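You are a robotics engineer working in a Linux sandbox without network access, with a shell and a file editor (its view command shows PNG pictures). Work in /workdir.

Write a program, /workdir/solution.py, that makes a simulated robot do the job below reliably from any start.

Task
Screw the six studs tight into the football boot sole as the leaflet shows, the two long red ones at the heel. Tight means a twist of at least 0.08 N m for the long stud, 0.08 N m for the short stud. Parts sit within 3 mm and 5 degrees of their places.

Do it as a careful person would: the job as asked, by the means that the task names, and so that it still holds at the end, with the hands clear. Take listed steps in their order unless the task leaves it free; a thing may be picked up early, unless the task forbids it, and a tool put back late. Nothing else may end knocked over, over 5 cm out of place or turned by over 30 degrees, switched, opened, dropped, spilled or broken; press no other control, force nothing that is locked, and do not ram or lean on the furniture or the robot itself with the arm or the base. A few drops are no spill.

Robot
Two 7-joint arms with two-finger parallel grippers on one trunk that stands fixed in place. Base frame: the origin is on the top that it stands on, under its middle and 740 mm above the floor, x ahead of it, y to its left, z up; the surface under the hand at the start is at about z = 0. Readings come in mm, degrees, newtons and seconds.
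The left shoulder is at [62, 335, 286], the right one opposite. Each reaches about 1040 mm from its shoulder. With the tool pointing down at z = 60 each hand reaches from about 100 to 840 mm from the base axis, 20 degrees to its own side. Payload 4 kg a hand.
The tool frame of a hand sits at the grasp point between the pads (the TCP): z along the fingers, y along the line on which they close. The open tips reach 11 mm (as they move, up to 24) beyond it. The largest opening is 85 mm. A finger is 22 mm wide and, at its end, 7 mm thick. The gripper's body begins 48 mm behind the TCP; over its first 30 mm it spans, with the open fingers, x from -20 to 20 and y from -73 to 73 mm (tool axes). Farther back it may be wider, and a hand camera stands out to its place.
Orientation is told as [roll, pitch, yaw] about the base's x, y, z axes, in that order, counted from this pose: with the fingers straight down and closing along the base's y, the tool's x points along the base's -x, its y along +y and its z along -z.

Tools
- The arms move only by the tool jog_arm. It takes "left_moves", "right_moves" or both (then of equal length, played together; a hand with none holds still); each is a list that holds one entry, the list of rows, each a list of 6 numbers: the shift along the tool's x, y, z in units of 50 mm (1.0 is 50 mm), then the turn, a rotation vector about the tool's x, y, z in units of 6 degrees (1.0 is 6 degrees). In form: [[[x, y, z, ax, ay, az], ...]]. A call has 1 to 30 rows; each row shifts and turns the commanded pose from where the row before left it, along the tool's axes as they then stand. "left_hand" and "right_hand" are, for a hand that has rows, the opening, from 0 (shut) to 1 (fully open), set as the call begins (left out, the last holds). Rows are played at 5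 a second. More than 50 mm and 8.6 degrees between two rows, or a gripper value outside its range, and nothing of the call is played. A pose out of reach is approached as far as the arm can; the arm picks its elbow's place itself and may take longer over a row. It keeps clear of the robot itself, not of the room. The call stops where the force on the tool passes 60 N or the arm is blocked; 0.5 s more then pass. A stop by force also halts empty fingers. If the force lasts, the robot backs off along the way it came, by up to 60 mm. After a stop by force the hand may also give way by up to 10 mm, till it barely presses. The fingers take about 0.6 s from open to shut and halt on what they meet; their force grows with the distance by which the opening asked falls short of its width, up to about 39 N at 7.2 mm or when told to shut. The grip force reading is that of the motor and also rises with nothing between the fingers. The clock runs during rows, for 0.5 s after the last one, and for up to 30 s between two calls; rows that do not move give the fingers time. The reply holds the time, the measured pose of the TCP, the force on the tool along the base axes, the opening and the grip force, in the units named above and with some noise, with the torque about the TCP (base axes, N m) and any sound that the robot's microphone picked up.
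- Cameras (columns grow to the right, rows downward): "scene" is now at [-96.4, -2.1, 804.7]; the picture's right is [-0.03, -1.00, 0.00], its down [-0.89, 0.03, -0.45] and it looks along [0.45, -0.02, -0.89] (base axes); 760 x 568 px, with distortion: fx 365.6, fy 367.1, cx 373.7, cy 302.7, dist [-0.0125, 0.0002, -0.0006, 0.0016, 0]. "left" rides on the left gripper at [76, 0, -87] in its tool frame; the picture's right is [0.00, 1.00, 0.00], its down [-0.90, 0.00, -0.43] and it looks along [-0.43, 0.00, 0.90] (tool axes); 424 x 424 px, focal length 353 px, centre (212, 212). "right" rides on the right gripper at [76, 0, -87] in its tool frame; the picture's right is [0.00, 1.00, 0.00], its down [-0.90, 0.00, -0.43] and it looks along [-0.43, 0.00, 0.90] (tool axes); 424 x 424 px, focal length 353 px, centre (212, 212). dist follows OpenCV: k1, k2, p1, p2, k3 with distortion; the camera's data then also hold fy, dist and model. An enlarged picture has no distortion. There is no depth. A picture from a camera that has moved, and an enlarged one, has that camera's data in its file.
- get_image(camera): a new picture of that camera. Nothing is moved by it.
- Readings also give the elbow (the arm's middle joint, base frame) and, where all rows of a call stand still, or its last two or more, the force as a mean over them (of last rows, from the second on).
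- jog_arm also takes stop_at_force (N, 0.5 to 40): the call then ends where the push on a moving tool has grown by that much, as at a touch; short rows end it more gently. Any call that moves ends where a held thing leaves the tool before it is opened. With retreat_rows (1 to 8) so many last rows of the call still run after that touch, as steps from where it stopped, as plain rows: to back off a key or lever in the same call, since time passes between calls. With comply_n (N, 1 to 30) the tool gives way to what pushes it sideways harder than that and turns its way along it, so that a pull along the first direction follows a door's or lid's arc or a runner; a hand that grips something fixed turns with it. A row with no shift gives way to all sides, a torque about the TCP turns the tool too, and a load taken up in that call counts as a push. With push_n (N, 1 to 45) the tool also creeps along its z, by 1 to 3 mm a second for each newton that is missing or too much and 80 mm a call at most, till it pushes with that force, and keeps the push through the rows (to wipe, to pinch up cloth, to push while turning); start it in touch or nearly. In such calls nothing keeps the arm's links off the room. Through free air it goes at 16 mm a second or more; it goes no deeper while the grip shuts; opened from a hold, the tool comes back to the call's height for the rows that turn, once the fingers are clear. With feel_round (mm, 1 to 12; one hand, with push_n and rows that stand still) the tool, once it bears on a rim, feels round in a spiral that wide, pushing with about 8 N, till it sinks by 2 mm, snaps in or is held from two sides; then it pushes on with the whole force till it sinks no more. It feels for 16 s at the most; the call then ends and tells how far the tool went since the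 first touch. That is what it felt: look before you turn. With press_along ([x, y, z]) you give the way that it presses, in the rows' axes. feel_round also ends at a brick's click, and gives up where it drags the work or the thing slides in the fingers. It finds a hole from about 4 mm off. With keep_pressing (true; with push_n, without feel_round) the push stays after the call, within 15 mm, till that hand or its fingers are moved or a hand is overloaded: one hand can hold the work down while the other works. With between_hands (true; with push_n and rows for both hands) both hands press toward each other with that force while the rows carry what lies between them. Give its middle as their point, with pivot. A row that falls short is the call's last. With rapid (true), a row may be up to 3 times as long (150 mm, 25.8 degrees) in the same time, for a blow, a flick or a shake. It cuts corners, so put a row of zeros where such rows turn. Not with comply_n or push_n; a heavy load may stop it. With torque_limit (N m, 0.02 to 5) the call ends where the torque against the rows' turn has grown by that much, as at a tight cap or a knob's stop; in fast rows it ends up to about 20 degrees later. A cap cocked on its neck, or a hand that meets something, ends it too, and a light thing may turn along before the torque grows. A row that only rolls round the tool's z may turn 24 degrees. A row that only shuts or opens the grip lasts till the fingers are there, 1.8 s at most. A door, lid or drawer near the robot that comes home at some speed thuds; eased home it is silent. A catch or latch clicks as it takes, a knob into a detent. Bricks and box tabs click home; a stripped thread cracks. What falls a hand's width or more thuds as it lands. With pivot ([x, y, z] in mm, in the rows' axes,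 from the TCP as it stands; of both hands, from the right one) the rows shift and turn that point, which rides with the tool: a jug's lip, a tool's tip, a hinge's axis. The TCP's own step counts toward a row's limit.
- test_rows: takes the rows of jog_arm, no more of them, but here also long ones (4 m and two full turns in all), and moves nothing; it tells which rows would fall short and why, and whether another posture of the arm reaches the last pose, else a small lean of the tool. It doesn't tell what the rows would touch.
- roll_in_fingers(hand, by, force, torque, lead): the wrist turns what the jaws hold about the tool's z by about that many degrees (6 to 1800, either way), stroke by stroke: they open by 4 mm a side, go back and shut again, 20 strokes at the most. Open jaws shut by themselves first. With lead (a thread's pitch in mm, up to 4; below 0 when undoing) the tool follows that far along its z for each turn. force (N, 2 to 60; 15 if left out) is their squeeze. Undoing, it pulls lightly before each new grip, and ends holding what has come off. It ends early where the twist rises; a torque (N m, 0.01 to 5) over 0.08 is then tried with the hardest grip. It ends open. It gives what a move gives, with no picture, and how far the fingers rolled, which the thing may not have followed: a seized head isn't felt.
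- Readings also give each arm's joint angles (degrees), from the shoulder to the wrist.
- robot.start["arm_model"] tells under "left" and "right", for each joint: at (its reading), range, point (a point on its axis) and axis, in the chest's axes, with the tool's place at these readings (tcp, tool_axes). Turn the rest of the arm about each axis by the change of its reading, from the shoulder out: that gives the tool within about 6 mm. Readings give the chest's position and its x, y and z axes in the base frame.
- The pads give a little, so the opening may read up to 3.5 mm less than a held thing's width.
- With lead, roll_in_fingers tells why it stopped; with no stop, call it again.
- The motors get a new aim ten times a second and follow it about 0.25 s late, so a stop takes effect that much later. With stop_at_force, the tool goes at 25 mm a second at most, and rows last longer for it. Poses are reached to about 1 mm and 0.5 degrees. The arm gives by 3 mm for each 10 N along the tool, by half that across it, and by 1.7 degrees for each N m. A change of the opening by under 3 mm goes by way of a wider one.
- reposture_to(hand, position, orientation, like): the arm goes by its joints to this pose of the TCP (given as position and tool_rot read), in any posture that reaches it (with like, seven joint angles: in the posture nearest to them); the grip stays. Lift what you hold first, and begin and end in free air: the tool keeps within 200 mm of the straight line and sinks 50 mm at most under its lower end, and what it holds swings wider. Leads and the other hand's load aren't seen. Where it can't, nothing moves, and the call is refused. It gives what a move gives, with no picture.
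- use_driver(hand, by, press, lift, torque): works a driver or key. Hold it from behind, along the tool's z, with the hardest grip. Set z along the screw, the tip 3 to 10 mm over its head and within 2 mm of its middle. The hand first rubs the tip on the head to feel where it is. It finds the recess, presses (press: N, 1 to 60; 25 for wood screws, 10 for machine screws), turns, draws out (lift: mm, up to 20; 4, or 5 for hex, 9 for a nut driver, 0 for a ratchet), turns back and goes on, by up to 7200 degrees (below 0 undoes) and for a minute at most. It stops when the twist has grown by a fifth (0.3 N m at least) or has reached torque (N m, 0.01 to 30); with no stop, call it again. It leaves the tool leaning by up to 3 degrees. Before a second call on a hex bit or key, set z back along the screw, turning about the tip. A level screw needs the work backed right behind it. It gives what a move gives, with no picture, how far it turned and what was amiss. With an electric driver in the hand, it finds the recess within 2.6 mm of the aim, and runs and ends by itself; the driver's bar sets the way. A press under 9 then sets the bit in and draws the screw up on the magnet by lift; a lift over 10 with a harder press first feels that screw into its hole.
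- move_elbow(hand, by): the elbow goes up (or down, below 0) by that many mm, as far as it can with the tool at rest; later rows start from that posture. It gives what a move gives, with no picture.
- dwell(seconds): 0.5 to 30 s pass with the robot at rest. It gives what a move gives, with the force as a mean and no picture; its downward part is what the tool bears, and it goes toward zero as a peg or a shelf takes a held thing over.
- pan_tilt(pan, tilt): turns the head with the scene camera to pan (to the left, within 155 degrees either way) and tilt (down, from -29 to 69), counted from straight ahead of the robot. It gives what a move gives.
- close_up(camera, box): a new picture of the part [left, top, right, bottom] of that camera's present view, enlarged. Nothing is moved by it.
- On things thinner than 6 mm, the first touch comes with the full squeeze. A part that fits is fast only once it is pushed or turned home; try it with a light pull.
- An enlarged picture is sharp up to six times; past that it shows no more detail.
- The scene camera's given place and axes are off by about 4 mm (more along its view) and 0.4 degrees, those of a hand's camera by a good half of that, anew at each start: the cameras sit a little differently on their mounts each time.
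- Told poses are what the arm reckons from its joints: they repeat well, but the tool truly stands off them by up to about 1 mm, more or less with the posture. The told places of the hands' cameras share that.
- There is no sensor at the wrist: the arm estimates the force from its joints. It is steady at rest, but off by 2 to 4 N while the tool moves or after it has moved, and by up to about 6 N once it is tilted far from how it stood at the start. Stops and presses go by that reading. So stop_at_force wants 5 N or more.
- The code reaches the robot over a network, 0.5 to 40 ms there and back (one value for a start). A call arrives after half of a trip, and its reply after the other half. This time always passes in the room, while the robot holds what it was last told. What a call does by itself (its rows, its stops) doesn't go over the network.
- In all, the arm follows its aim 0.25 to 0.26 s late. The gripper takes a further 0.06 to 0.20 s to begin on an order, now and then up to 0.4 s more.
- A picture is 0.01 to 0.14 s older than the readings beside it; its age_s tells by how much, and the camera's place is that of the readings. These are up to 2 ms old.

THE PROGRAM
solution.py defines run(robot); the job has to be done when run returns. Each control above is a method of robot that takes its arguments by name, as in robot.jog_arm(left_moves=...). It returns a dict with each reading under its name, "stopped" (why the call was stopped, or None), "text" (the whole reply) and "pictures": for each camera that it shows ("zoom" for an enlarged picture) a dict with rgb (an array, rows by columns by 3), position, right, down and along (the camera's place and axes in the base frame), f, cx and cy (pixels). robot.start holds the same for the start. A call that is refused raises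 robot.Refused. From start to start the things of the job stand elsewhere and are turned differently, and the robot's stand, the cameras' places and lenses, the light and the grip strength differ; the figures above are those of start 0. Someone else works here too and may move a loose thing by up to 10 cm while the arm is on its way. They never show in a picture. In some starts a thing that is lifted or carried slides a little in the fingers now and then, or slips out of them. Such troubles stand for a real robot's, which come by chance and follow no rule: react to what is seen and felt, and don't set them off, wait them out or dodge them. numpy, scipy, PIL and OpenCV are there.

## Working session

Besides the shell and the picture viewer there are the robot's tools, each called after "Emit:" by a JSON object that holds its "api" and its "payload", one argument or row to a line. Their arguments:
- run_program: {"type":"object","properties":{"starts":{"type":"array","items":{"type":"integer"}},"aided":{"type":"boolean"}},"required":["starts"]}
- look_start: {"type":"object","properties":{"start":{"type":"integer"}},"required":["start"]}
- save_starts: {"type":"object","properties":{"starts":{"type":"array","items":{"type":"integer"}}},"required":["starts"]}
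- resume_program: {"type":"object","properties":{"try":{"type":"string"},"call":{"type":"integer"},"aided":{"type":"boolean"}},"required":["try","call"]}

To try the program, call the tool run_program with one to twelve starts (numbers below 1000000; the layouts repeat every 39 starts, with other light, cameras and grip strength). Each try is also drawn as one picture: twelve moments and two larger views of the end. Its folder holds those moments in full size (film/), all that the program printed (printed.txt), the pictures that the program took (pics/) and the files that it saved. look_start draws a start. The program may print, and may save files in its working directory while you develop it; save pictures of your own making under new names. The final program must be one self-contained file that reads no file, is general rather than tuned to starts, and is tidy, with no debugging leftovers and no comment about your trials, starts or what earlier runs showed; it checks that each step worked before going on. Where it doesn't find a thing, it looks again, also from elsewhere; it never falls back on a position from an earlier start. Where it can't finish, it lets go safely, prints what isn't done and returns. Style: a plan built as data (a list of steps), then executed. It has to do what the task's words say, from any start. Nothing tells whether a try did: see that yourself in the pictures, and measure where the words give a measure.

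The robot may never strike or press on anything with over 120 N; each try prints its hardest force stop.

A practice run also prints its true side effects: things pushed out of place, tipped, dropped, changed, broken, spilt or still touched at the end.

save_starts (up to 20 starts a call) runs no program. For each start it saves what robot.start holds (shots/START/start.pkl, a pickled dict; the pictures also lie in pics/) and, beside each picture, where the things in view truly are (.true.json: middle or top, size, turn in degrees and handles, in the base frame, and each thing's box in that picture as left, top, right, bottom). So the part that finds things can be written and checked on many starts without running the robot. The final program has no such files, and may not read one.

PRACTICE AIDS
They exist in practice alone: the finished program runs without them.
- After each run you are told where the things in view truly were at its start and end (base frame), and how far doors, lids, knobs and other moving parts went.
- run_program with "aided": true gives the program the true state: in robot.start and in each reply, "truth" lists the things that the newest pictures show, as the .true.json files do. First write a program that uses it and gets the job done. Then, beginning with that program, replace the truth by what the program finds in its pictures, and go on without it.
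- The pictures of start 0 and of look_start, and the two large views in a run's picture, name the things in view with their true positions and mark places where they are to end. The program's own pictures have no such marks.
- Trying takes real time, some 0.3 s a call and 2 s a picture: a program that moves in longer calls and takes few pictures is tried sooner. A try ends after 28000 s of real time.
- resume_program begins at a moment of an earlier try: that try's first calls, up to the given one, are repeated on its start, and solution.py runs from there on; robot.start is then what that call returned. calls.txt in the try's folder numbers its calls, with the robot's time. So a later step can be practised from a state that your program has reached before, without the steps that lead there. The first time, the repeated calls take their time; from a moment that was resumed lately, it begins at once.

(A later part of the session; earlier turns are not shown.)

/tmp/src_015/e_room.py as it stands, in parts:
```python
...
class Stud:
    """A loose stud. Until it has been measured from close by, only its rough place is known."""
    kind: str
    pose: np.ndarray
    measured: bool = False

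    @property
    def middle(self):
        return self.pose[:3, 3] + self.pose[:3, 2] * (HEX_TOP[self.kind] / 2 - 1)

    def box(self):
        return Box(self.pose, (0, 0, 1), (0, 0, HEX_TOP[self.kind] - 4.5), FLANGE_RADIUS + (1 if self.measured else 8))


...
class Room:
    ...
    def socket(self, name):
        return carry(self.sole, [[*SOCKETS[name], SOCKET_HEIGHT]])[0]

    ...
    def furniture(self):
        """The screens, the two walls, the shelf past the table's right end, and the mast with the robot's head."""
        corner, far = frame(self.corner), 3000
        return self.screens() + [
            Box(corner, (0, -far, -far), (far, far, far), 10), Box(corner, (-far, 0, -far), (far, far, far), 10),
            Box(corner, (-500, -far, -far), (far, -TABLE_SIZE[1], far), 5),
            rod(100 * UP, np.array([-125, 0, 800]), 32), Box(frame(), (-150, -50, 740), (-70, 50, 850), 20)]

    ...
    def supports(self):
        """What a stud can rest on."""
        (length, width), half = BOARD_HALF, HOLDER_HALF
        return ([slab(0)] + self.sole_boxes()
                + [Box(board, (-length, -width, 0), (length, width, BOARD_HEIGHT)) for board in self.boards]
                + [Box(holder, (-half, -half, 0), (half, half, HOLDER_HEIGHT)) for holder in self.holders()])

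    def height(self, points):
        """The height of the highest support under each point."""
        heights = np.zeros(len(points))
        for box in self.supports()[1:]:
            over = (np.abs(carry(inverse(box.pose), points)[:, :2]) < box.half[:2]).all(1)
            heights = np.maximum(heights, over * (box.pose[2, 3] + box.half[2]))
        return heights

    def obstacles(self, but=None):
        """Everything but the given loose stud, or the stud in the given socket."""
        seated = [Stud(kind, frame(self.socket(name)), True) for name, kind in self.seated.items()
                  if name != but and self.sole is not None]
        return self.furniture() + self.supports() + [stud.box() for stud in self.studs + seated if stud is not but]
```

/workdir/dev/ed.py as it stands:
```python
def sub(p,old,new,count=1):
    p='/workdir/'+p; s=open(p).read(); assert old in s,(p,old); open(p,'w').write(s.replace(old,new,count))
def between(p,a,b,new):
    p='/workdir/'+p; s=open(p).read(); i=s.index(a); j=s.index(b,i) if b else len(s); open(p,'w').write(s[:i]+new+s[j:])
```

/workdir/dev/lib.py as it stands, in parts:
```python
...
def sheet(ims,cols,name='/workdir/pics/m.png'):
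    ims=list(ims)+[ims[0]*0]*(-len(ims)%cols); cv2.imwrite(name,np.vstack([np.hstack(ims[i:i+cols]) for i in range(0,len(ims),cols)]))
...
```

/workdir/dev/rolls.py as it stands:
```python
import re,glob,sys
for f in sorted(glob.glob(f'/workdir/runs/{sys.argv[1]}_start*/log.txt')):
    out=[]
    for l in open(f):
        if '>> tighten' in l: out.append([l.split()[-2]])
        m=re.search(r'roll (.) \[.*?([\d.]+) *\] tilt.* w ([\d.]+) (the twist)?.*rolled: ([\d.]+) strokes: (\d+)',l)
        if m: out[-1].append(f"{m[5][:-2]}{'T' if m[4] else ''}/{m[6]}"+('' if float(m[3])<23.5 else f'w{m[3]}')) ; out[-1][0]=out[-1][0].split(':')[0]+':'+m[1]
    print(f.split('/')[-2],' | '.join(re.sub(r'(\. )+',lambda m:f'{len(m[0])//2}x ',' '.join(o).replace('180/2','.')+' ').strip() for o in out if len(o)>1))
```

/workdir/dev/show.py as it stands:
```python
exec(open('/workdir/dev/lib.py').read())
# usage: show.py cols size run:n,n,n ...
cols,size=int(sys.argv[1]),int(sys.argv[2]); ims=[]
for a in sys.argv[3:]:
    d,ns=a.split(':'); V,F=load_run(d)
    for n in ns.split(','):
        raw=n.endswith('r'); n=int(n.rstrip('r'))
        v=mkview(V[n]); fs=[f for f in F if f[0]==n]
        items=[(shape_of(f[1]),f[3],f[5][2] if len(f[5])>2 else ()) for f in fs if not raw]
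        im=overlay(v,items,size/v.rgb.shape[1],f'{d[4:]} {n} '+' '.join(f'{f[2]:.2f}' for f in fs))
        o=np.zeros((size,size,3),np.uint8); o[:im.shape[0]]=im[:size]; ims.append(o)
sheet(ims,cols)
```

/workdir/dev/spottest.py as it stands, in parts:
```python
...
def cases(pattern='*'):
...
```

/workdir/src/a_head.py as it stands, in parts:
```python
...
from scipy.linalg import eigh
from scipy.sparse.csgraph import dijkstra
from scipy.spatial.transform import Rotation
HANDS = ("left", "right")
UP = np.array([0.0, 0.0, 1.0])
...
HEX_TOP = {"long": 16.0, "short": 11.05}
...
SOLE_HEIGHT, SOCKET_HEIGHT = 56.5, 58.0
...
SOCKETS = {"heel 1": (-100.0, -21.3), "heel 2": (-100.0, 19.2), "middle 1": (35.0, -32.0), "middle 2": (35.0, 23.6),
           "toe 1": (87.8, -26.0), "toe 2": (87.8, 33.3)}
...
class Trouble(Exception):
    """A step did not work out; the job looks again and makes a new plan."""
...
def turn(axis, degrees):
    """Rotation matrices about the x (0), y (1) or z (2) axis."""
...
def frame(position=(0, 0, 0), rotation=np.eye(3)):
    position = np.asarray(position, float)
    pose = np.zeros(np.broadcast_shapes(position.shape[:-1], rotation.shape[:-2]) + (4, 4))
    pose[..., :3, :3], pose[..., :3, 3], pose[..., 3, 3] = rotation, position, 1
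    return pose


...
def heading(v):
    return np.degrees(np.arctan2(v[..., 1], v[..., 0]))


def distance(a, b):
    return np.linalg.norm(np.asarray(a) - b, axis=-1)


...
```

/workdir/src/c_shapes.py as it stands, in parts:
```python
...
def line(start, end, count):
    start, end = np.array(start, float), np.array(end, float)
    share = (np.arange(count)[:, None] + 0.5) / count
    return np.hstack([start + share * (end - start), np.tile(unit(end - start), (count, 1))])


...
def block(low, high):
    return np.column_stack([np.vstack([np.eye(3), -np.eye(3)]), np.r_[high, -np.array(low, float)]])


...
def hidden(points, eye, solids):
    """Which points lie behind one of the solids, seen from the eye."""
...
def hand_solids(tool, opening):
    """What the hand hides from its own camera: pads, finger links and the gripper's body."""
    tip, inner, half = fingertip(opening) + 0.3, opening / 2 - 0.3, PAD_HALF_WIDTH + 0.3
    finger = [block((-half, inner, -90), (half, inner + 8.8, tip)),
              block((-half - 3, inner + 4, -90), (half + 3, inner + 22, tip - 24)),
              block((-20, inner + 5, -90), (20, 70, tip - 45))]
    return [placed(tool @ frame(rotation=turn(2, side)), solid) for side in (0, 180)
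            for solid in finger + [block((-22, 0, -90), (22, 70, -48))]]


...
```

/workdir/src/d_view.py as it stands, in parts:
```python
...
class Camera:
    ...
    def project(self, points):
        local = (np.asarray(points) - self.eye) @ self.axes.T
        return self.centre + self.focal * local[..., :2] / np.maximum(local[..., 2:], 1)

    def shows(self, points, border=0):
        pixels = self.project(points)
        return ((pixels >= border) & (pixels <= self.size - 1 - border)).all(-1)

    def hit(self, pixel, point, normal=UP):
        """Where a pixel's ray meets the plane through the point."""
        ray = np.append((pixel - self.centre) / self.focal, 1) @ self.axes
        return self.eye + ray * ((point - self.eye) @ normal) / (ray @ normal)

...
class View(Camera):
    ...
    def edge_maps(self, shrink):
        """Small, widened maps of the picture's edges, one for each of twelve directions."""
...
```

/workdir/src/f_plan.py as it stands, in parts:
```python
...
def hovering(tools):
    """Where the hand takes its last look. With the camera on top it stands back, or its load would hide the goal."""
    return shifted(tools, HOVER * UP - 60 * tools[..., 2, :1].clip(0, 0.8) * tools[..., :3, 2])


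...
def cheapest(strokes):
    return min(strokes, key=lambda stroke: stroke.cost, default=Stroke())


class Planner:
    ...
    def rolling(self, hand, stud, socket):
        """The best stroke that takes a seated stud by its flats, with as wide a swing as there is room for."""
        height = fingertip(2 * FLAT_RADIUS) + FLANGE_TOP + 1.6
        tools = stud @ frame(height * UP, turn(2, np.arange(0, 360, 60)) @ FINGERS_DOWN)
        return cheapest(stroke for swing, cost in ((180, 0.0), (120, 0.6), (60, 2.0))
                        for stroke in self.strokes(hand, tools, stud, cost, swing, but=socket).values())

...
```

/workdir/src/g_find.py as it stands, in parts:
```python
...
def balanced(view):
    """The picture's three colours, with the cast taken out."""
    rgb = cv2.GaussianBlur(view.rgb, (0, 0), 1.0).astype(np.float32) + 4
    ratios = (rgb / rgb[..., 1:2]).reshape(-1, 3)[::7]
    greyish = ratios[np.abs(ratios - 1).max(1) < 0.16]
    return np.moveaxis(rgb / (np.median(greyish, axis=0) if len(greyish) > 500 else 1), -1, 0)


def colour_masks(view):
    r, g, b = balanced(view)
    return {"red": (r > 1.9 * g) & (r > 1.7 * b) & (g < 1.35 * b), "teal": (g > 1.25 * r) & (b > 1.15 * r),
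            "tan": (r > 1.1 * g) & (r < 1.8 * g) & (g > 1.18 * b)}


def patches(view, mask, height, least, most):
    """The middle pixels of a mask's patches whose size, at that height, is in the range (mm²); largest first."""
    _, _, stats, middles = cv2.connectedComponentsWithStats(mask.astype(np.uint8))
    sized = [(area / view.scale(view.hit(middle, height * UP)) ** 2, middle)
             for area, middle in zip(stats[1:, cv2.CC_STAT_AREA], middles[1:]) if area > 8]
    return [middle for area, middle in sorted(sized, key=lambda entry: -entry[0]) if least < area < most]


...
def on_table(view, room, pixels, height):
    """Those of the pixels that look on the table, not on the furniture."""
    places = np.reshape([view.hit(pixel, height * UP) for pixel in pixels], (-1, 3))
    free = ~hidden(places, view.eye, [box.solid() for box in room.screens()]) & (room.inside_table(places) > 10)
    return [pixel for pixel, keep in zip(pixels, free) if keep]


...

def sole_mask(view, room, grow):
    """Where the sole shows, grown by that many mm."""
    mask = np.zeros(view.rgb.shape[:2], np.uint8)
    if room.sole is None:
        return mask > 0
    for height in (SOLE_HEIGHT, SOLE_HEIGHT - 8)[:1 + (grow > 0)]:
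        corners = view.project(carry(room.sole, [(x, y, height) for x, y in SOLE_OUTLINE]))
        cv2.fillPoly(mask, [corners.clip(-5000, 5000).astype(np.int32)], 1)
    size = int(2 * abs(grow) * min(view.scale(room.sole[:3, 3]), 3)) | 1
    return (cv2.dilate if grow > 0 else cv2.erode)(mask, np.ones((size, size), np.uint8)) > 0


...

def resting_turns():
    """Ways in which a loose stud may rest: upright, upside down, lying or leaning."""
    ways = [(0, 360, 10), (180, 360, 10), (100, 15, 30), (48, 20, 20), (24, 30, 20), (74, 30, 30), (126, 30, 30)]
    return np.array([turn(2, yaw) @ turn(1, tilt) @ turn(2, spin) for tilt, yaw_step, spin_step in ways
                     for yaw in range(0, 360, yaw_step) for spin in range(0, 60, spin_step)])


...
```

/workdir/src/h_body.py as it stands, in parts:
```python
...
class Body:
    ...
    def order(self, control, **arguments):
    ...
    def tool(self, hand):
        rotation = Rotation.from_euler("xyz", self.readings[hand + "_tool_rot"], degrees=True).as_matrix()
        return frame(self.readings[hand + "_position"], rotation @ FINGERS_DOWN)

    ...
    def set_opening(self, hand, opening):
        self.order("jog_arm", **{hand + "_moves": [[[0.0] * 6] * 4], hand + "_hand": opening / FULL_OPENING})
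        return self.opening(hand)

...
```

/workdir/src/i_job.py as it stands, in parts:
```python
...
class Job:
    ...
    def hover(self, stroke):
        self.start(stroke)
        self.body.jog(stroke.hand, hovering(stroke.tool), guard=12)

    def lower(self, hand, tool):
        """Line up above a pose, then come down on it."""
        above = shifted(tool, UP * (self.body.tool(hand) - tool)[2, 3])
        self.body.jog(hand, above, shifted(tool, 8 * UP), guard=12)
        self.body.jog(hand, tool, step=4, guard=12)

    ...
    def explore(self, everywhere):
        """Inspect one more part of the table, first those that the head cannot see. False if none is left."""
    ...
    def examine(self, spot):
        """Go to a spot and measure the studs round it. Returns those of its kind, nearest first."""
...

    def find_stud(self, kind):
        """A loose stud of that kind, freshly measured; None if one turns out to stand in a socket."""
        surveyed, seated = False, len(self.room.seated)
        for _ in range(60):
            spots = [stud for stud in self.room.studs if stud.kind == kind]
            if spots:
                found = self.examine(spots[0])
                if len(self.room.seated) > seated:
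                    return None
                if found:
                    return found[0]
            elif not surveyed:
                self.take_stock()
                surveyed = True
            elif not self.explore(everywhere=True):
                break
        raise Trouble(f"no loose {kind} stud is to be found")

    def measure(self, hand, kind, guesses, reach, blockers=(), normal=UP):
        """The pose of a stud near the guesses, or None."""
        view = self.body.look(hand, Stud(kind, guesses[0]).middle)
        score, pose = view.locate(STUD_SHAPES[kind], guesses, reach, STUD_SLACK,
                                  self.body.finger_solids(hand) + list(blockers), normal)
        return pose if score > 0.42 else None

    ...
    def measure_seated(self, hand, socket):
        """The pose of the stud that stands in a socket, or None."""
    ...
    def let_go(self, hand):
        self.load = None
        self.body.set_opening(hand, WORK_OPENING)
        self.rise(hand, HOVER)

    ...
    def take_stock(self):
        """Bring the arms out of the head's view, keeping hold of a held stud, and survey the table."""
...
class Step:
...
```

View /workdir/pics/m.png

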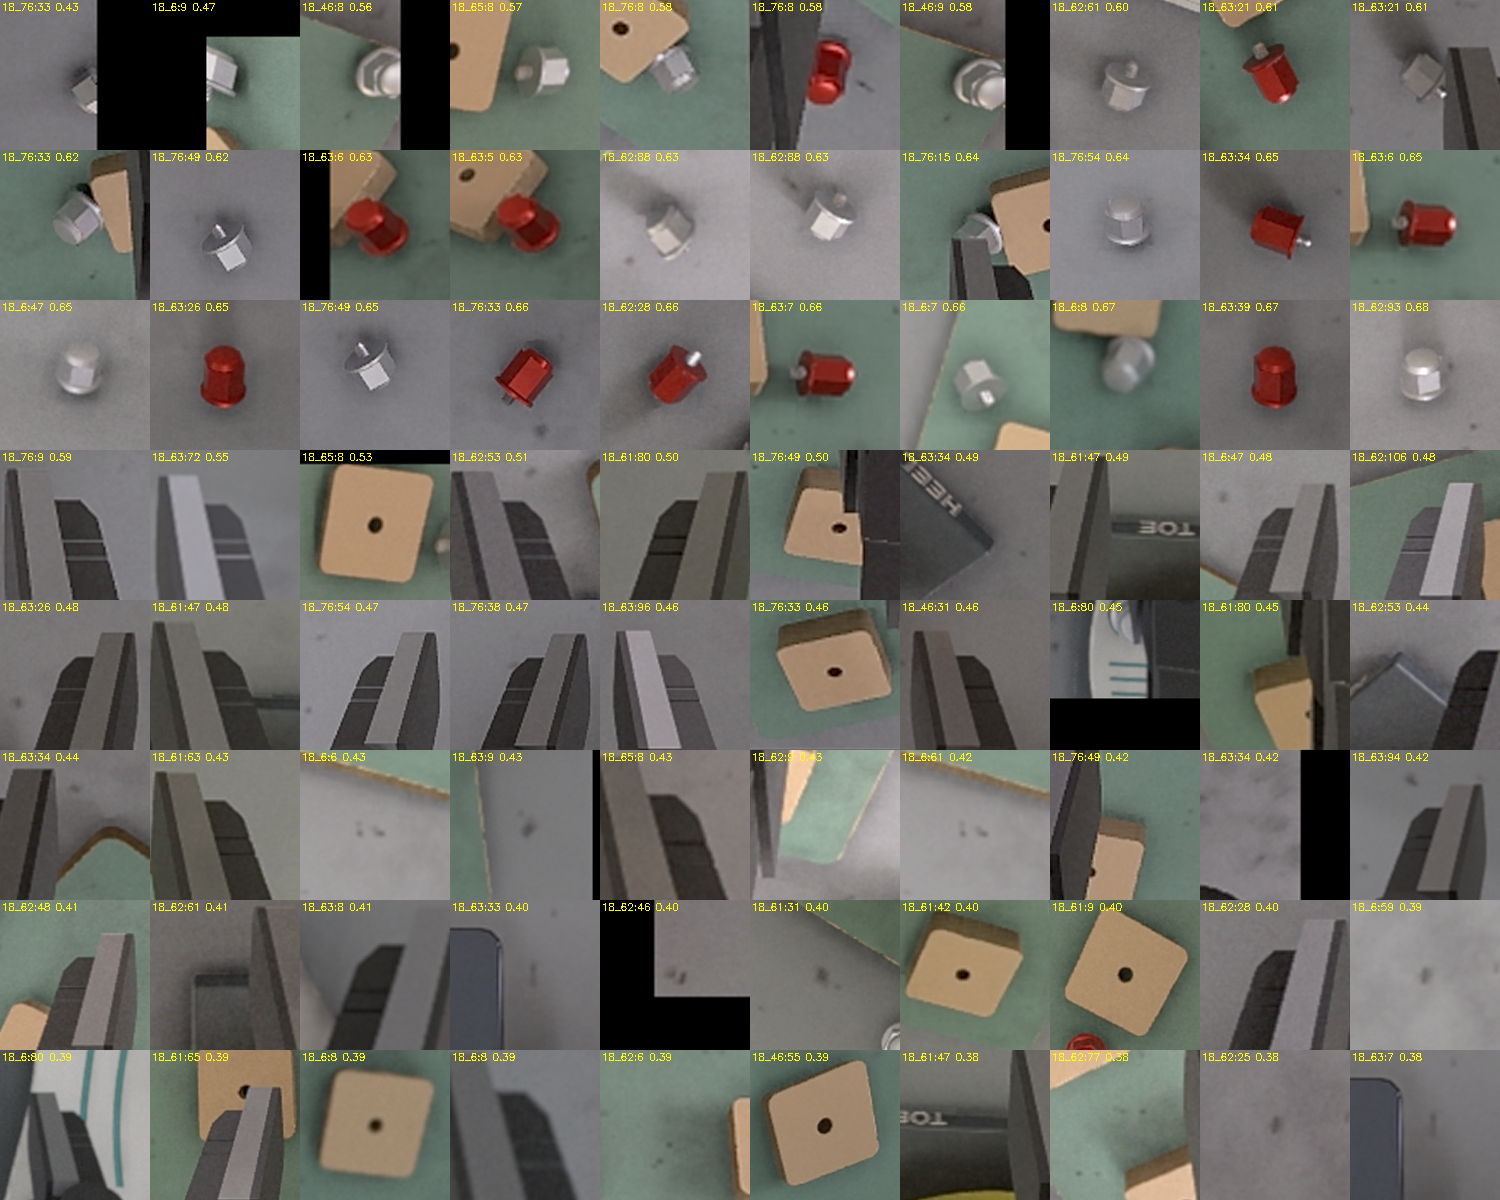

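```bash
cd /workdir && python3 - <<'E'
exec(open('dev/ed.py').read())
between('src/g_find.py','def sole_mask','def resting_turns','''def outline_scores(view, scale):
    """For each pixel, how well an outline of a stud's size closes round it, whatever the stud's brightness."""
    maps, size, rays = view.edge_maps(1), int(12.5 * scale) + 1, []
    for i, direction in enumerate(turn(2, np.arange(24) * 15)[:, :2, 0]):
        ends = np.round(size + np.outer((5.5, 12.5), direction) * scale).astype(int).tolist()
        kernel = cv2.line(np.zeros((2 * size + 1,) * 2, np.uint8), *ends, 1)
        rays.append(cv2.dilate(maps[i % 12], kernel, borderValue=0))
    sectors = uniform_filter1d(rays, 7, axis=0, mode="wrap").clip(0)
    return cv2.GaussianBlur(np.sqrt(sectors.mean(0) * sectors.min(0)), (0, 0), 1.5)


def find_spots(view, room, blockers):
    """Rough places of what look like loose studs: red patches, and closed outlines round something grey."""
    scale = view.scale(view.hit(view.size / 2, 10 * UP))
    masks, scores = colour_masks(view), outline_scores(view, scale)
    small, wide = (cv2.getStructuringElement(cv2.MORPH_ELLIPSE, (int(mm * scale) | 1,) * 2) for mm in (5, 17))
    red, teal, tan = (cv2.filter2D(masks[name].astype(np.float32), -1, wide / wide.sum()) for name in masks)
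    peaks = (scores >= cv2.dilate(scores, wide)) & (scores > 0.5) & (red < 0.1) & (tan < 0.6)
    lumps = cv2.morphologyEx(masks["red"].astype(np.uint8), cv2.MORPH_CLOSE, small)
    pixels = {"long": patches(view, cv2.morphologyEx(lumps, cv2.MORPH_OPEN, small), 15, 35, 900),
              "short": np.argwhere(peaks)[np.argsort(-scores[peaks]), ::-1]}
    spots = []
    for kind in pixels:
        for pixel in on_table(view, room, pixels[kind], 15):
            ray = np.array([view.hit(pixel, z * UP) for z in range(70, 9, -1)])
            middle = ray[np.argmax(ray[:, 2] - room.height(ray) < 10.5)]
            sockets = SOCKETS if teal[int(pixel[1]), int(pixel[0])] > 0.25 else room.seated
            if (all(distance(middle[:2], room.socket(name)[:2]) > 17 for name in sockets)
                    and not hidden(middle[None], view.eye, blockers)[0]):
                spots.append(Stud(kind, frame(middle - UP * (HEX_TOP[kind] / 2 - 1))))
    return spots


''')
sub('src/a_head.py','from scipy.sparse','from scipy.ndimage import uniform_filter1d\nfrom scipy.sparse')
sub('src/c_shapes.py','''              block((-half - 3, inner + 4''','''              block((-half, inner, -90), (half, inner + 15, tip - 8)),
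              block((-half - 3, inner + 4''')
E
time timeout 560 python3 dev/spottest.py
```

```text
[('hand false', 10), ('hand found', 371), ('hand missed', 1), ('hand views', 330), ('head found', 515), ('head missed', 4), ('head views', 249), ('t', 75.91880011558533)]
real	1m30.687s
user	1m22.358s
sys	0m8.010s
```

View /workdir/pics/m.png

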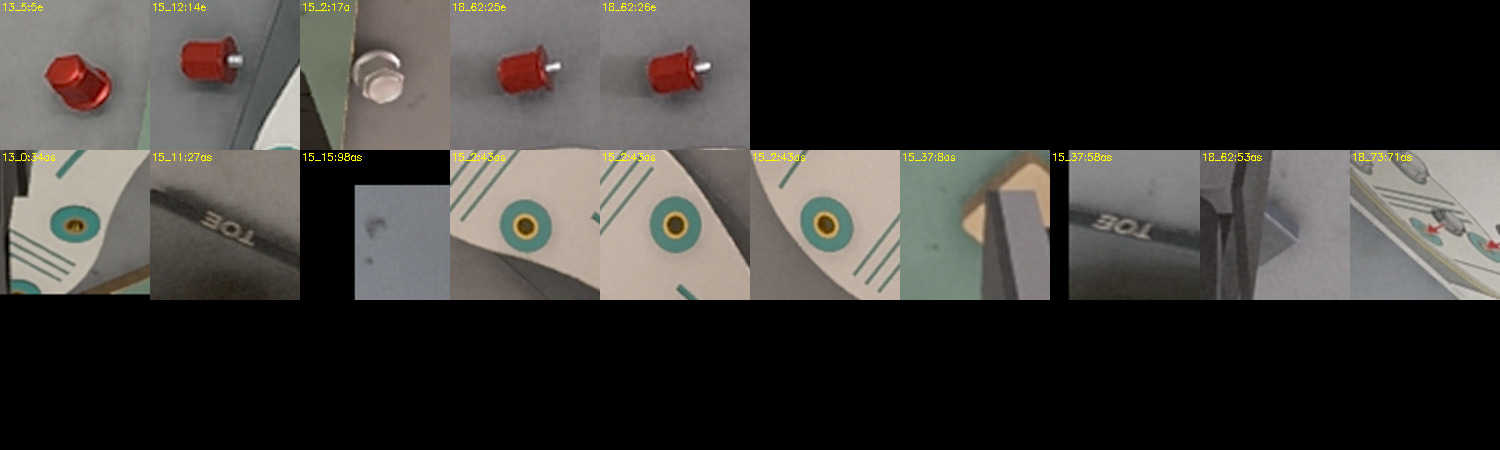

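```bash
cd /workdir && cat > /tmp/t14.py <<'E'
exec(open('/workdir/dev/spottest.py').read().split("if __name__")[0])
for key in ['015_start2:43','013_start0:34','013_start5:5','015_start12:14','015_start2:17','018_start62:25']:
  for name,head,view,room,bl,T,want in cases(key.split(':')[0]):
    if name!=key: continue
    S=find_spots(view,room,bl); print(name,[(s.kind,*s.middle.round()) for s in S]); print('   T',[(k,*c) for k,c in want])
    col=balanced(view); m=colour_masks(view)
    for p in ([room.socket(n)+[7.5,0,0] for n in SOCKETS] if ':43' in key or ':34' in key else [c for k,c in want if k=='short'] if ':17' in key else []):
        if view.shows(p):
            x,y=view.project(p).astype(int); print('     ',p.round(),col[:,y,x].round(),view.rgb[y,x],{k:round(float(v[y-9:y+10,x-9:x+10].mean()),2) for k,v in m.items()})
E
python3 /tmp/t14.py | sed 's/np.float64//g'
```

```text
015_start2:43 [('long', (239.0), (235.0), (10.0)), ('short', (234.0), (89.0), (67.0)), ('short', (183.0), (74.0), (67.0)), ('short', (259.0), (43.0), (67.0)), ('short', (307.0), (370.0), (10.0))]
   T [('long', (239.0), (236.0), (9.0)), ('short', (305.0), (363.0), (10.0))]
      [164. 205.  58.] [60. 28. 24.] [66 24 19] {'red': 0.37, 'teal': 0.04, 'tan': 0.0}
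      [202. 217.  58.] [37. 84. 80.] [36 82 73] {'red': 0.0, 'teal': 0.36, 'tan': 0.09}
      [192.  73.  58.] [52. 98. 94.] [51 93 83] {'red': 0.0, 'teal': 0.38, 'tan': 0.1}
      [245.  89.  58.] [51. 98. 94.] [49 94 84] {'red': 0.0, 'teal': 0.35, 'tan': 0.11}
      [213.  24.  58.] [ 60. 105. 102.] [ 61 101  91] {'red': nan, 'teal': nan, 'tan': nan}
      [269.  41.  58.] [ 51. 101.  97.] [52 98 88] {'red': 0.0, 'teal': 0.38, 'tan': 0.12}
013_start0:34 [('long', (224.0), (-72.0), (10.0)), ('short', (324.0), (79.0), (67.0))]
   T [('long', (226.0), (-68.0), (9.0))]
      [230.   7.  58.] [85. 83. 86.] [84 79 78] {'red': 0.0, 'teal': 0.01, 'tan': 0.02}
      [216.  45.  58.] [108. 106.  99.] [107 101  89] {'red': 0.14, 'teal': 0.0, 'tan': 0.0}
      [361.  43.  58.] [31. 29. 31.] [28 26 26] {'red': 0.0, 'teal': 0.0, 'tan': 0.0}
      [342.  95.  58.] [152. 156. 149.] [165 161 145] {'red': 0.0, 'teal': 0.21, 'tan': 0.06}
      [408.  66.  58.] [30. 29. 30.] [25 24 22] {'red': 0.0, 'teal': 0.0, 'tan': 0.0}
013_start5:5 [('short', (205.0), (282.0), (19.0)), ('short', (264.0), (413.0), (19.0))]
   T [('long', (275.0), (500.0), (12.0)), ('short', (207.0), (283.0), (19.0)), ('short', (264.0), (411.0), (19.0))]
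015_start12:14 [('long', (405.0), (-315.0), (10.0)), ('short', (235.0), (220.0), (19.0)), ('short', (325.0), (-195.0), (10.0)), ('short', (446.0), (264.0), (10.0)), ('short', (339.0), (-397.0), (19.0))]
   T [('long', (390.0), (-314.0), (12.0)), ('long', (337.0), (143.0), (9.0)), ('short', (230.0), (216.0), (19.0)), ('short', (312.0), (-194.0), (10.0)), ('short', (440.0), (257.0), (9.0)), ('short', (324.0), (-388.0), (18.0))]
015_start2:17 [('long', (432.0), (-261.0), (10.0))]
   T [('long', (431.0), (-261.0), (12.0)), ('short', (335.0), (-360.0), (10.0))]
      [ 335. -360.   10.] [98. 97. 94.] [135 120 109] {'red': 0.0, 'teal': 0.0, 'tan': 0.0}
018_start62:25 []
   T [('long', (369.0), (139.0), (9.0))]/tmp/t14.py:9: RuntimeWarning: Mean of empty slice.
  x,y=view.project(p).astype(int); print('     ',p.round(),col[:,y,x].round(),view.rgb[y,x],{k:round(float(v[y-9:y+10,x-9:x+10].mean()),2) for k,v in m.items()})
numpy/_core/_methods.py:144: RuntimeWarning: invalid value encountered in scalar divide
  ret = ret.dtype.type(ret / rcount)
```

```bash
cd /workdir && cat > /tmp/t15.py <<'E'
exec(open('/workdir/dev/spottest.py').read().split("if __name__")[0])
ims=[]
for key in ['013_start5:5','015_start12:14','015_start2:17','018_start62:25']:
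  for name,head,view,room,bl,T,want in cases(key.split(':')[0]):
    if name!=key: continue
    S=find_spots(view,room,bl); m=colour_masks(view); scale=view.scale(view.hit(view.size / 2, 10 * UP)); sc=outline_scores(view,scale)
    for k,c in want:
        if not any(distance(s.middle,c)<19 for s in S):
            x,y=view.project(c).astype(int); print(name,k,c,balanced(view)[:,y,x].round(),sc[y-12:y+12,x-12:x+12].max(),hidden(c[None]+[[8,0,0],[-8,0,0],[0,8,0],[0,-8,0]],view.eye,bl))
            ims+=[cv2.resize(view.rgb[y-30:y+30,x-30:x+30,::-1],(240,240)),cv2.resize(np.dstack([m[n][y-30:y+30,x-30:x+30]*255 for n in('teal','tan','red')]).astype(np.uint8),(240,240),interpolation=0)]
sheet(ims,4)
E
python3 /tmp/t15.py
```

```text
013_start5:5 long [275. 500.  12.] [183.  53.  46.] 0.67986095 [False  True False False]
015_start12:14 long [337. 143.   9.] [71. 20. 16.] 0.6823769 [False False False False]
015_start2:17 short [ 335. -360.   10.] [98. 97. 94.] 0.80157214 [False  True False False]
018_start62:25 long [369. 139.   9.] [89. 16. 11.] 0.6741706 [False False False False]
```

```bash
cd /workdir && cat >> /tmp/t15.py <<'E'
for key in ['015_start12:14','018_start62:25']:
  for name,head,view,room,bl,T,want in cases(key.split(':')[0]):
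    if name!=key: continue
    m=colour_masks(view); small=cv2.getStructuringElement(cv2.MORPH_ELLIPSE,(5,5))
    L=cv2.morphologyEx(cv2.morphologyEx(m['red'].astype(np.uint8),cv2.MORPH_CLOSE,small),cv2.MORPH_OPEN,small)
    for pixel in patches(view,L,15,1,9000):
        ray=np.array([view.hit(pixel,z*UP) for z in range(70,9,-1)]); mid=ray[np.argmax(ray[:,2]-room.height(ray)<10.5)]
        print(name,mid,len(on_table(view,room,[pixel],15)),hidden(mid[None],view.eye,bl),room.seated,room.sole[:2,3])
E
python3 /tmp/t15.py | tail -12
```

```text
013_start5:5 long [275. 500.  12.] [183.  53.  46.] 0.67986095 [False  True False False]
015_start12:14 long [337. 143.   9.] [71. 20. 16.] 0.6823769 [False False False False]
015_start2:17 short [ 335. -360.   10.] [98. 97. 94.] 0.80157214 [False  True False False]
018_start62:25 long [369. 139.   9.] [89. 16. 11.] 0.6741706 [False False False False]
015_start12:14 [ 404.63 -315.31   10.  ] 1 [False] {} [363.58  66.82]
015_start12:14 [348.69 144.26  10.  ] 1 [False] {} [363.58  66.82]
015_start12:14 [337.5  143.55  10.  ] 1 [False] {} [363.58  66.82]
018_start62:25 [253.28 107.51  67.  ] 1 [False] {'heel 2': 'long'} [239.18 209.8 ]
018_start62:25 [631.01 643.6   10.  ] 0 [False] {'heel 2': 'long'} [239.18 209.8 ]
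018_start62:25 [365.58 132.47  10.  ] 1 [False] {'heel 2': 'long'} [239.18 209.8 ]
```

```bash
cd /workdir && python3 - <<'E'
exec(open('dev/ed.py').read())
sub('src/g_find.py','(g < 1.35 * b)','(g < b + 0.15 * r)')
sub('src/g_find.py','int(pixel[0])] > 0.25','int(pixel[0])] > 0.1')
E
time timeout 560 python3 dev/spottest.py; grep -B12 -A3 "is not where it was" runs/018_start50/log.txt | grep -v 'jog_\|repo' | cut -c1-200; grep -B14 "no hand can" runs/018_start6/log.txt runs/018_start61/log.txt -h | grep -v 'jog_\|repo' | cut -c1-200
```

```text
[('hand false', 9), ('hand found', 371), ('hand missed', 1), ('hand views', 330), ('head found', 519), ('head views', 249), ('t', 72.83922982215881)]
  361.1 >> set_in heel 2
  361.1    stroke right 3.6 swing 35.0
  375.5    view 31 long 0.57 [362.94 -11.6   98.67] tilt 0.1 az 39 x -153.3 d [-0.21  0.33 -0.06] 0.1s
  375.5    load [-14.62  -0.61  25.71] slant 80.1 side 1.7
  375.5    view 32 socket 0.00 [331.48  22.    58.  ] tilt 0.0 az 0 x 0.0 d [0. 0. 0.] 0.0s
  375.5 !! the socket 'heel 2' is not where it was
  375.5 >> recover
  377.0    stroke right 0.7 swing 0.0
--
  391.6    view 34 spots [('short', 306, 419, 19), ('short', 295, 287, 10), ('short', 321, -11, 13)]
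  391.6    view 35 spots [('short', 306, 419, 19), ('short', 295, 286, 10), ('short', 255, -212, 19)]
  391.6    view 36 spots [('short', 255, -212, 19), ('short', 173, -330, 10)]
  391.6 >> seat long heel
  391.6 >> set_in heel 2
  391.6    stroke right 5.0 swing 35.0
  408.1    view 37 long 0.64 [364.17 -14.69  98.81] tilt 1.2 az -92 x -162.8 d [ 0.    0.57 -0.27] 0.1s
  408.1    load [-14.82  -0.27  26.2 ] slant 78.9 side 1.1
  408.1    view 38 socket 0.00 [335.86  21.34  58.  ] tilt 0.0 az 0 x 0.0 d [0. 0. 0.] 0.0s
  408.1 !! the socket 'heel 2' is not where it was
  408.1 >> recover
  409.6    stroke right 0.7 swing 0.0
 1170.0    roll r [252.5  81.6  86.1] tilt 0.3 F [-0.5, 1.2, -2.5] w 26.0 the twist at the wrist rose to the torque asked for fingers rolled: 22.0 strokes: 2 stopped: the twist at the wrist rose to th
 1181.3    roll r [251.1  81.7  85.9] tilt 0.0 F [-0.9, 2.1, -1.9] w 22.8  fingers rolled: 152.0 strokes: 2 q [  81.   37.   23.  103.  -20.   44. -122.]
 1200.1    roll r [252.1  80.9  86.2] tilt 0.3 F [-0.4, 2.5, -2.7] w 26.0 the twist at the wrist rose to the torque asked for fingers rolled: 22.0 strokes: 2 stopped: the twist at the wrist rose to th
 1212.8    roll r [252.5  82.1  86. ] tilt 0.4 F [-0.3, 2.0, -0.5] w 23.2 the twist at the wrist rose to the torque asked for fingers rolled: 2.0 strokes: 2 stopped: the twist at the wrist rose to the
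 1215.4    view 57 short 0.66 [252.24  81.37  57.97] tilt 0.3 az -132 x 19.8 d [-0.03 -0.25 -2.53] 0.1s
 1215.4 >> seat short toe
 1215.4 >> inspect
 1215.4    stroke left inf swing 0.0
 1215.4 !! no hand can get there
--
 1403.6    roll l [293.9 136.8  86.5] tilt 0.0 F [0.4, 1.5, 2.8] w 22.7  fingers rolled: 180.0 strokes: 2 q [  6.  30. -44. 129.  37.  34.  77.]
 1418.6    roll l [293.9 136.8  85.9] tilt 0.1 F [0.6, 1.1, 2.2] w 22.7  fingers rolled: 180.0 strokes: 2 q [  6.  30. -44. 129.  38.  34.  77.]
 1440.4    roll l [293.7 137.3  85.9] tilt 0.2 F [1.1, 1.1, 1.6] w 22.7 the twist at the wrist rose to the torque asked for fingers rolled: 143.0 strokes: 3 stopped: the twist at the wrist rose to the
 1454.2    roll l [293.5 137.   85.7] tilt 0.3 F [0.7, 0.9, 2.5] w 22.7 the twist at the wrist rose to the torque asked for fingers rolled: 0.0 strokes: 2 stopped: the twist at the wrist rose to the t
 1456.8    view 75 short 0.69 [293.69 137.18  57.95] tilt 0.0 az -167 x 60.0 d [ 0.31  0.32 -2.55] 0.1s
 1456.8 >> seat short toe
 1456.8 >> inspect
 1456.8    stroke left inf swing 0.0
 1456.8 !! no hand can get there
real	1m26.561s
user	1m18.770s
sys	0m8.464s
```

```bash
cd /workdir && python3 dev/show.py 4 400 018_start50:31,32r,37,38r; grep -B22 -m1 "set_in heel 2" runs/018_start50/log.txt | cut -c1-170; grep -A40 " 409.6" runs/018_start50/log.txt | grep -v 'jog_\|repo' | cut -c1-170
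```

```text
  335.0    jog_ l [346.4  59.3 129.9] tilt 0.1 F [2.6, 0.0, 0.2] w 25.6 
  337.8    repo l [524.6 135.4 471.6] tilt 29.7 F [1.3, 0.3, -0.4] w 25.6  dq 5 q [ 32.   5.  13.  78.  -6.  67. -40.]
  340.5    repo l [375.1 329.  810.1] tilt 59.9 F [0.2, 3.0, 0.4] w 25.6  dq 0 q [  0. -15.   0.  45.   0.  90.   0.]
  344.5    repo r [ 352.2 -180.4  173.4] tilt 0.4 F [4.5, 0.7, -0.1] w 25.9  dq 0 q [ 27.  13.  -0. 120.  -0.  47.  -7.]
  345.6    view 27 boards [(0.69, array([ 349.25, -226.98]), np.float64(27.6))]
  345.6    view 27 spots [('long', 358, -173, 19), ('short', 236, -201, 19), ('short', 245, -247, 10)]
  345.6    view 28 long 0.67 [ 360.98 -181.45   18.28] tilt 98.2 az 114 x -142.6 d  0.6s
  345.6    view 28 long 0.67 [ 360.95 -181.46   18.18] tilt 98.2 az 114 x -142.6 d [-0.03 -0.01 -0.1 ] 0.3s
  345.6    loose [ 361.07 -181.44   18.62] tilt 98.2 az 114 x -142.6
  345.6    direct 8.2 0.5s
  345.6    planned right 4.6 [-14.55   0.    23.99] slant 80.0 spin 0.0
  345.6 >> pick
  345.6    stroke right 4.6 swing 0.0
  350.9    repo r [ 352.7 -161.4  131.4] tilt 18.4 F [1.5, -1.6, 0.2] w 25.9  dq 2 q [ 44.  24.  -2. 118.  24.  48.  50.]
  354.4    jog_ r [ 352.4 -162.3   65. ] tilt 18.0 F [1.8, 0.0, 1.2] w 25.9 
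  354.4    view 29 long 0.74 [ 362.09 -182.11   18.47] tilt 99.2 az 114 x -141.0 d [ 1.02 -0.67 -0.14] 0.0s
  356.4    jog_ r [ 353.4 -162.6   44.9] tilt 18.0 F [2.4, -1.4, -0.1] w 25.9 
  357.9    jog_ r [ 353.1 -162.3   36.4] tilt 18.2 F [0.3, 0.0, 1.3] w 25.9 
  359.6    jog_ r [ 353.2 -162.4   37.8] tilt 18.3 F [-0.3, 0.3, 3.8] w 16.3 
  361.1    jog_ r [ 353.8 -162.    79.1] tilt 18.2 F [2.1, 0.0, -0.4] w 15.6 
  361.1    view 30 long 0.65 [ 361.69 -182.34   59.63] tilt 98.6 az 112 x -156.0 d [-0.97 -0.81 -0.24] 0.1s
  361.1    load [-14.62  -0.69  25.32] slant 80.4 side 1.7
  361.1 >> set_in heel 2
  409.6    stroke right 0.7 swing 0.0
  418.5 !! the right arm did not arrive: stopped (right hand): the held thing left the tool; the commanded pose is now the measured one
  418.5 >> recover
  427.0 >> survey
  428.0    view 40 sole 0.67 [250.21  76.55] 158.1
  428.0    view 41 sole 0.67 [250.31  76.54] 158.1
  428.0    view 42 sole 0.7 [251.2   76.48] 157.9
  428.0    view 40 boards [(0.74, array([311.97, 428.85]), np.float64(0.2))]
  428.0    view 41 boards [(0.62, array([312.35, 424.04]), np.float64(-0.7)), (0.67, array([ 355.59, -229.43]), np.float64(27.4))]
  428.0    view 42 boards [(0.67, array([ 355.7 , -229.31]), np.float64(27.4))]
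  428.0    view 40 spots [('short', 306, 419, 19), ('short', 295, 286, 10)]
  428.0    view 41 spots [('short', 306, 419, 19), ('short', 295, 286, 10), ('short', 255, -212, 19)]
  428.0    view 42 spots [('short', 255, -212, 19), ('short', 173, -330, 10), ('short', 509, -545, 10)]
  428.0 >> inspect
  428.0    stroke left 0.6 swing 0.0
  436.5    view 43 boards [(np.float64(0.69), array([306.86, 427.63]), np.float64(-0.2))]
  436.5    view 43 spots []
  436.5 >> inspect
  436.5    stroke right 0.8 swing 0.0
  448.9    view 44 spots [('short', 167, -326, 10)]
  448.9 >> inspect
  448.9    stroke right 6.7 swing 0.0
  454.4    view 45 sole 0.75 [246.55  76.57] 158.3
  454.4    view 45 spots []
  454.4 >> inspect
  454.4    stroke right 0.7 swing 0.0
  457.9    view 46 boards [(0.43, array([ 323.35, -197.49]), np.float64(117.3))]
  457.9    view 46 sole 0.43 [246.27  74.74] 158.7
```

View /workdir/pics/m.png

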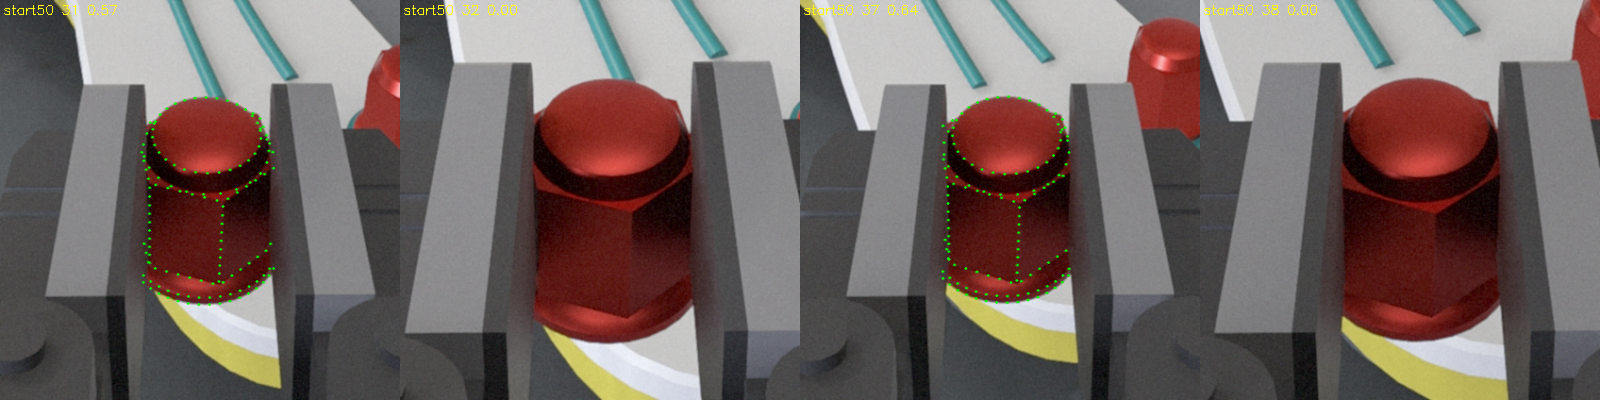

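```bash
cd /workdir && python3 - <<'E'
exec(open('dev/ed.py').read())
sub('src/f_plan.py','60 * tools[..., 2, :1].clip(0, 0.8) *','110 * tools[..., 2, :1].clip(0) ** 1.5 *')
sub('src/e_room.py','''    def box(self):''','''    @property
    def on_sole(self):
        return self.middle[2] > SOLE_HEIGHT

    def box(self):''')
sub('src/e_room.py','''        return self.furniture() + self.supports() + [stud.box() for stud in self.studs + seated if stud is not but]''',
'''        loose = [stud for stud in self.studs if stud is not but and (stud.measured or not stud.on_sole)]
        return self.furniture() + self.supports() + [stud.box() for stud in loose + seated]''')
between('src/i_job.py','    def find_stud','    def measure(self','''    def find_stud(self, kind):
        """A loose stud of that kind, freshly measured; None if one turns out to stand in a socket."""
        surveyed, seated = False, len(self.room.seated)
        for _ in range(60):
            spots = [stud for stud in self.room.studs if stud.kind == kind]
            if spots:
                with suppress(NoWay):
                    found = self.examine(max(spots, key=lambda spot: spot.on_sole))
                    if len(self.room.seated) > seated:
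                        return None
                    if found:
                        return found[0]
            elif not surveyed:
                self.take_stock()
                surveyed = True
            elif not self.explore(everywhere=True):
                break
        raise Trouble(f"no loose {kind} stud is to be found")

''')
E
cat > dev/torque.py <<'E'


TORQUE=0.12
def _undo(job):
    b=job.body
    for socket in sorted(job.tight):
        stroke=cheapest(job.planner.rolling(h,frame(job.room.socket(socket)),socket) for h in HANDS); job.hover(stroke); h=stroke.hand
        stud=job.measure_seated(h,socket); stroke=job.planner.rolling(h,stud,socket); job.hover(stroke); job.lower(h,stroke.tool)
        t0=b.order('dwell',seconds=1)[h+'_ft_torque'][2]; b.set_opening(h,0); out=[]; h0=heading(b.tool(h)[:3,0]); sign=1 if socket.endswith('1') else -1
        for i in range(16):
            r=b.order('jog_arm',**{h+'_moves':[[[0,0,0,0,0,sign*(0.5 if i<10 else 1.5)/6],[0]*6,[0]*6]]})
            out.append((round(float((h0-heading(b.tool(h)[:3,0])+180)%360-180),1),round(r[h+'_ft_torque'][2]-t0,3)))
            if abs(out[-1][1])>.25: break
        print(socket,'tighten' if sign>0 else 'undo',t0,r[h+'_grip_force'],out); job.let_go(h)
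    job.undone=True
PLAN=PLAN[:5]+[Step('undo',_undo,lambda job:hasattr(job,'undone'))]+PLAN[-1:]
for _s in PLAN: setattr(Job,_s.action.__name__,_s.action)
E
./build.sh dev/torque.py dev/trace.py
```

```text
(no output)
```

Emit:
{"api": "run_program", "payload": {
  "starts": [6,0],
  "aided": true
}}

```text
start 6: the program ran to its end; ended at 635 s after 216 calls; force stops 0; side effects: none; picture: runs/019_start6/film.png
truly, at the start (base frame, mm): boot sole middle [238.0, 120.0, 29.0], turned -103.0 degrees; long stud middle [329.0, -267.0, 21.0], turned -109.0 degrees; short stud middle [190.0, 312.0, 10.0], turned 25.0 degrees; short stud middle [300.0, -116.0, 18.0], turned -161.0 degrees; short stud middle [231.0, 485.0, 19.0], turned -111.0 degrees; short stud middle [131.0, -276.0, 10.0], turned 45.0 degrees; studding leaflet middle [557.0, 393.0, 133.0], turned -95.0 degrees; stud board middle [227.0, 500.0, 11.0], turned -116.0 degrees; second stud board middle [281.0, -197.0, 11.0], turned -108.0 degrees
truly, at the end (base frame, mm): boot sole middle [238.0, 120.0, 29.0], turned -103.0 degrees; long stud middle [240.0, 222.0, 65.0], turned -130.0 degrees; long stud middle [279.0, 213.0, 65.0], turned 53.0 degrees; short stud middle [190.0, 312.0, 10.0], turned 25.0 degrees; short stud middle [300.0, -116.0, 18.0], turned -161.0 degrees; short stud middle [231.0, 485.0, 19.0], turned -111.0 degrees; short stud middle [131.0, -276.0, 10.0], turned 45.0 degrees
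heel 1 tighten 0.13 21.1 [(0.4, 0.05), (0.9, -0.01), (1.3, 0.02), (1.7, 0.07), (2.2, -0.04), (2.6, 0.07), (3.2, 0.06), (3.6, 0.17), (4.3, 0.1), (4.4, 0.1), (6.0, 0.15), (7.6, 0.17), (9.3, 0.01), (10.5, 0.12), (12.1, 0.06), (13.7, 0.12)]
heel 2 undo 0.0 20.5 [(-0.4, -0.21), (-0.7, -0.03), (-1.1, 0.1), (-1.6, 0.02), (-2.2, 0.16), (-2.7, 0.03), (-3.2, 0.0), (-3.8, -0.1), (-4.1, 0.06), (-4.8, -0.04), (-6.1, -0.04), (-7.6, -0.1), (-9.1, -0.18), (-11.0, -0.06), (-12.2, -0.12), (-13.6, -0.01)]
All six studs are tight.
end 634.5 ['heel 1', 'heel 2'] 294 MB 15 cpu

start 0: the program ran to its end; ended at 639 s after 202 calls; force stops 0; side effects: none; picture: runs/019_start0/film.png
truly, at the start (base frame, mm): boot sole middle [306.0, 57.0, 29.0], turned 20.0 degrees; long stud middle [352.0, -445.0, 18.0], turned 177.0 degrees; long stud middle [250.0, 368.0, 21.0], turned -10.0 degrees; short stud middle [185.0, 207.0, 10.0], turned 174.0 degrees; short stud middle [187.0, -286.0, 10.0], turned -131.0 degrees; short stud middle [371.0, 269.0, 19.0], turned -104.0 degrees; short stud middle [224.0, -459.0, 19.0], turned -175.0 degrees; second stud board middle [310.0, -401.0, 11.0], turned -91.0 degrees; studding leaflet middle [620.0, 177.0, 133.0], turned -92.0 degrees; stud board middle [323.0, 298.0, 11.0], turned -87.0 degrees
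truly, at the end (base frame, mm): boot sole middle [306.0, 57.0, 29.0], turned 20.0 degrees; long stud middle [219.0, 2.0, 65.0], turned 69.0 degrees; long stud middle [205.0, 40.0, 65.0], turned 17.0 degrees; short stud middle [185.0, 207.0, 10.0], turned 174.0 degrees; short stud middle [187.0, -286.0, 10.0], turned -131.0 degrees; short stud middle [371.0, 269.0, 19.0], turned -104.0 degrees; short stud middle [224.0, -459.0, 19.0], turned -175.0 degrees
heel 1 tighten -0.03 38.7 [(0.5, -0.15), (1.1, 0.0), (1.5, -0.03), (1.9, 0.04), (2.4, 0.08), (2.9, 0.17), (3.3, 0.26)]
heel 2 undo 0.03 38.9 [(-0.4, -0.1), (-0.9, -0.21), (-1.3, -0.12), (-1.9, -0.21), (-2.4, -0.1), (-2.7, -0.08), (-3.6, -0.16), (-3.6, -0.18), (-4.6, -0.26)]
All six studs are tight.
end 638.5 ['heel 1', 'heel 2'] 293 MB 17 cpu
```

```bash
cd /workdir && python3 dev/rolls.py 019; ls runs | tail -4; grep -n 'TORQUE =\|SQUEEZE =' src/*.py; grep -n '110 \*' src/f_plan.py; grep -c on_sole src/*.py; grep -h 'view.*long' runs/019_start6/log.txt | tail -12 | cut -c1-120
```

```text
019_start0 long:l 11x 120T/3 2T/2 | long:r 11x 119T/3 2T/2
019_start6 long:r 11x 119T/3 2T/2 | long:r 11x 120T/3 2T/2
018_start73
018_start76
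019_start0
019_start6
src/a_head.py:58:SQUEEZE = 35.0           # N; enough to keep the pads from riding over the stud's corners
src/a_head.py:59:TORQUE = 0.15            # N m; the task asks for at least 0.08
38:    return shifted(tools, HOVER * UP - 110 * tools[..., 2, :1].clip(0) ** 1.5 * tools[..., :3, 2])
src/a_head.py:0
src/b_arm.py:0
src/c_shapes.py:0
src/d_view.py:0
src/e_room.py:2
src/f_plan.py:0
src/g_find.py:0
src/h_body.py:0
src/i_job.py:1
  300.1    view 20 spots [('long', 179, 538, 19), ('short', 228, 488, 19)]
  300.1    view 21 long 0.68 [178.28 537.9   13.77] tilt 0.5 az -79 x 17.5 d  0.7s
  300.1    view 21 long 0.68 [178.29 537.9   13.82] tilt 0.5 az -79 x 77.5 d [ 0.01 -0.    0.05] 0.4s
  308.9    view 22 long 0.64 [177.82 536.92  14.24] tilt 0.4 az -118 x 77.6 d [-0.64 -0.86 -0.26] 0.0s
  315.4    view 23 long 0.65 [177.67 536.96  57.37] tilt 0.5 az -84 x 77.6 d [-0.71 -0.51 -0.19] 0.1s
  322.4    view 24 long 0.60 [279.35 214.13  91.01] tilt 0.4 az -118 x 123.5 d [-0.05  0.11 -0.05] 0.1s
  325.8    view 27 long 0.58 [279.83 213.6   66.66] tilt 0.5 az 139 x 123.4 d [ 0.09 -0.09  0.04] 0.1s
  333.4    view 28 long 0.68 [279.76 213.83  62.35] tilt 0.9 az 169 x 35.2 d [-0.   -0.17  1.85] 0.1s
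  346.3    view 29 long 0.73 [278.88 213.18  62.6 ] tilt 0.6 az -72 x 35.3 d [-0.89 -0.65  2.11] 0.1s
  551.7    view 30 long 0.71 [279.26 213.65  57.73] tilt 0.4 az -117 x 10.6 d [ 0.39  0.47 -2.77] 0.1s
  557.4    view 31 long 0.67 [239.54 222.41  57.95] tilt 0.5 az -86 x 21.1 d [-0.29 -0.46 -2.55] 0.1s
  594.1    view 32 long 0.66 [279.06 213.41  58.11] tilt 0.6 az -90 x 10.9 d [ 0.09  0.22 -2.39] 0.1s
```

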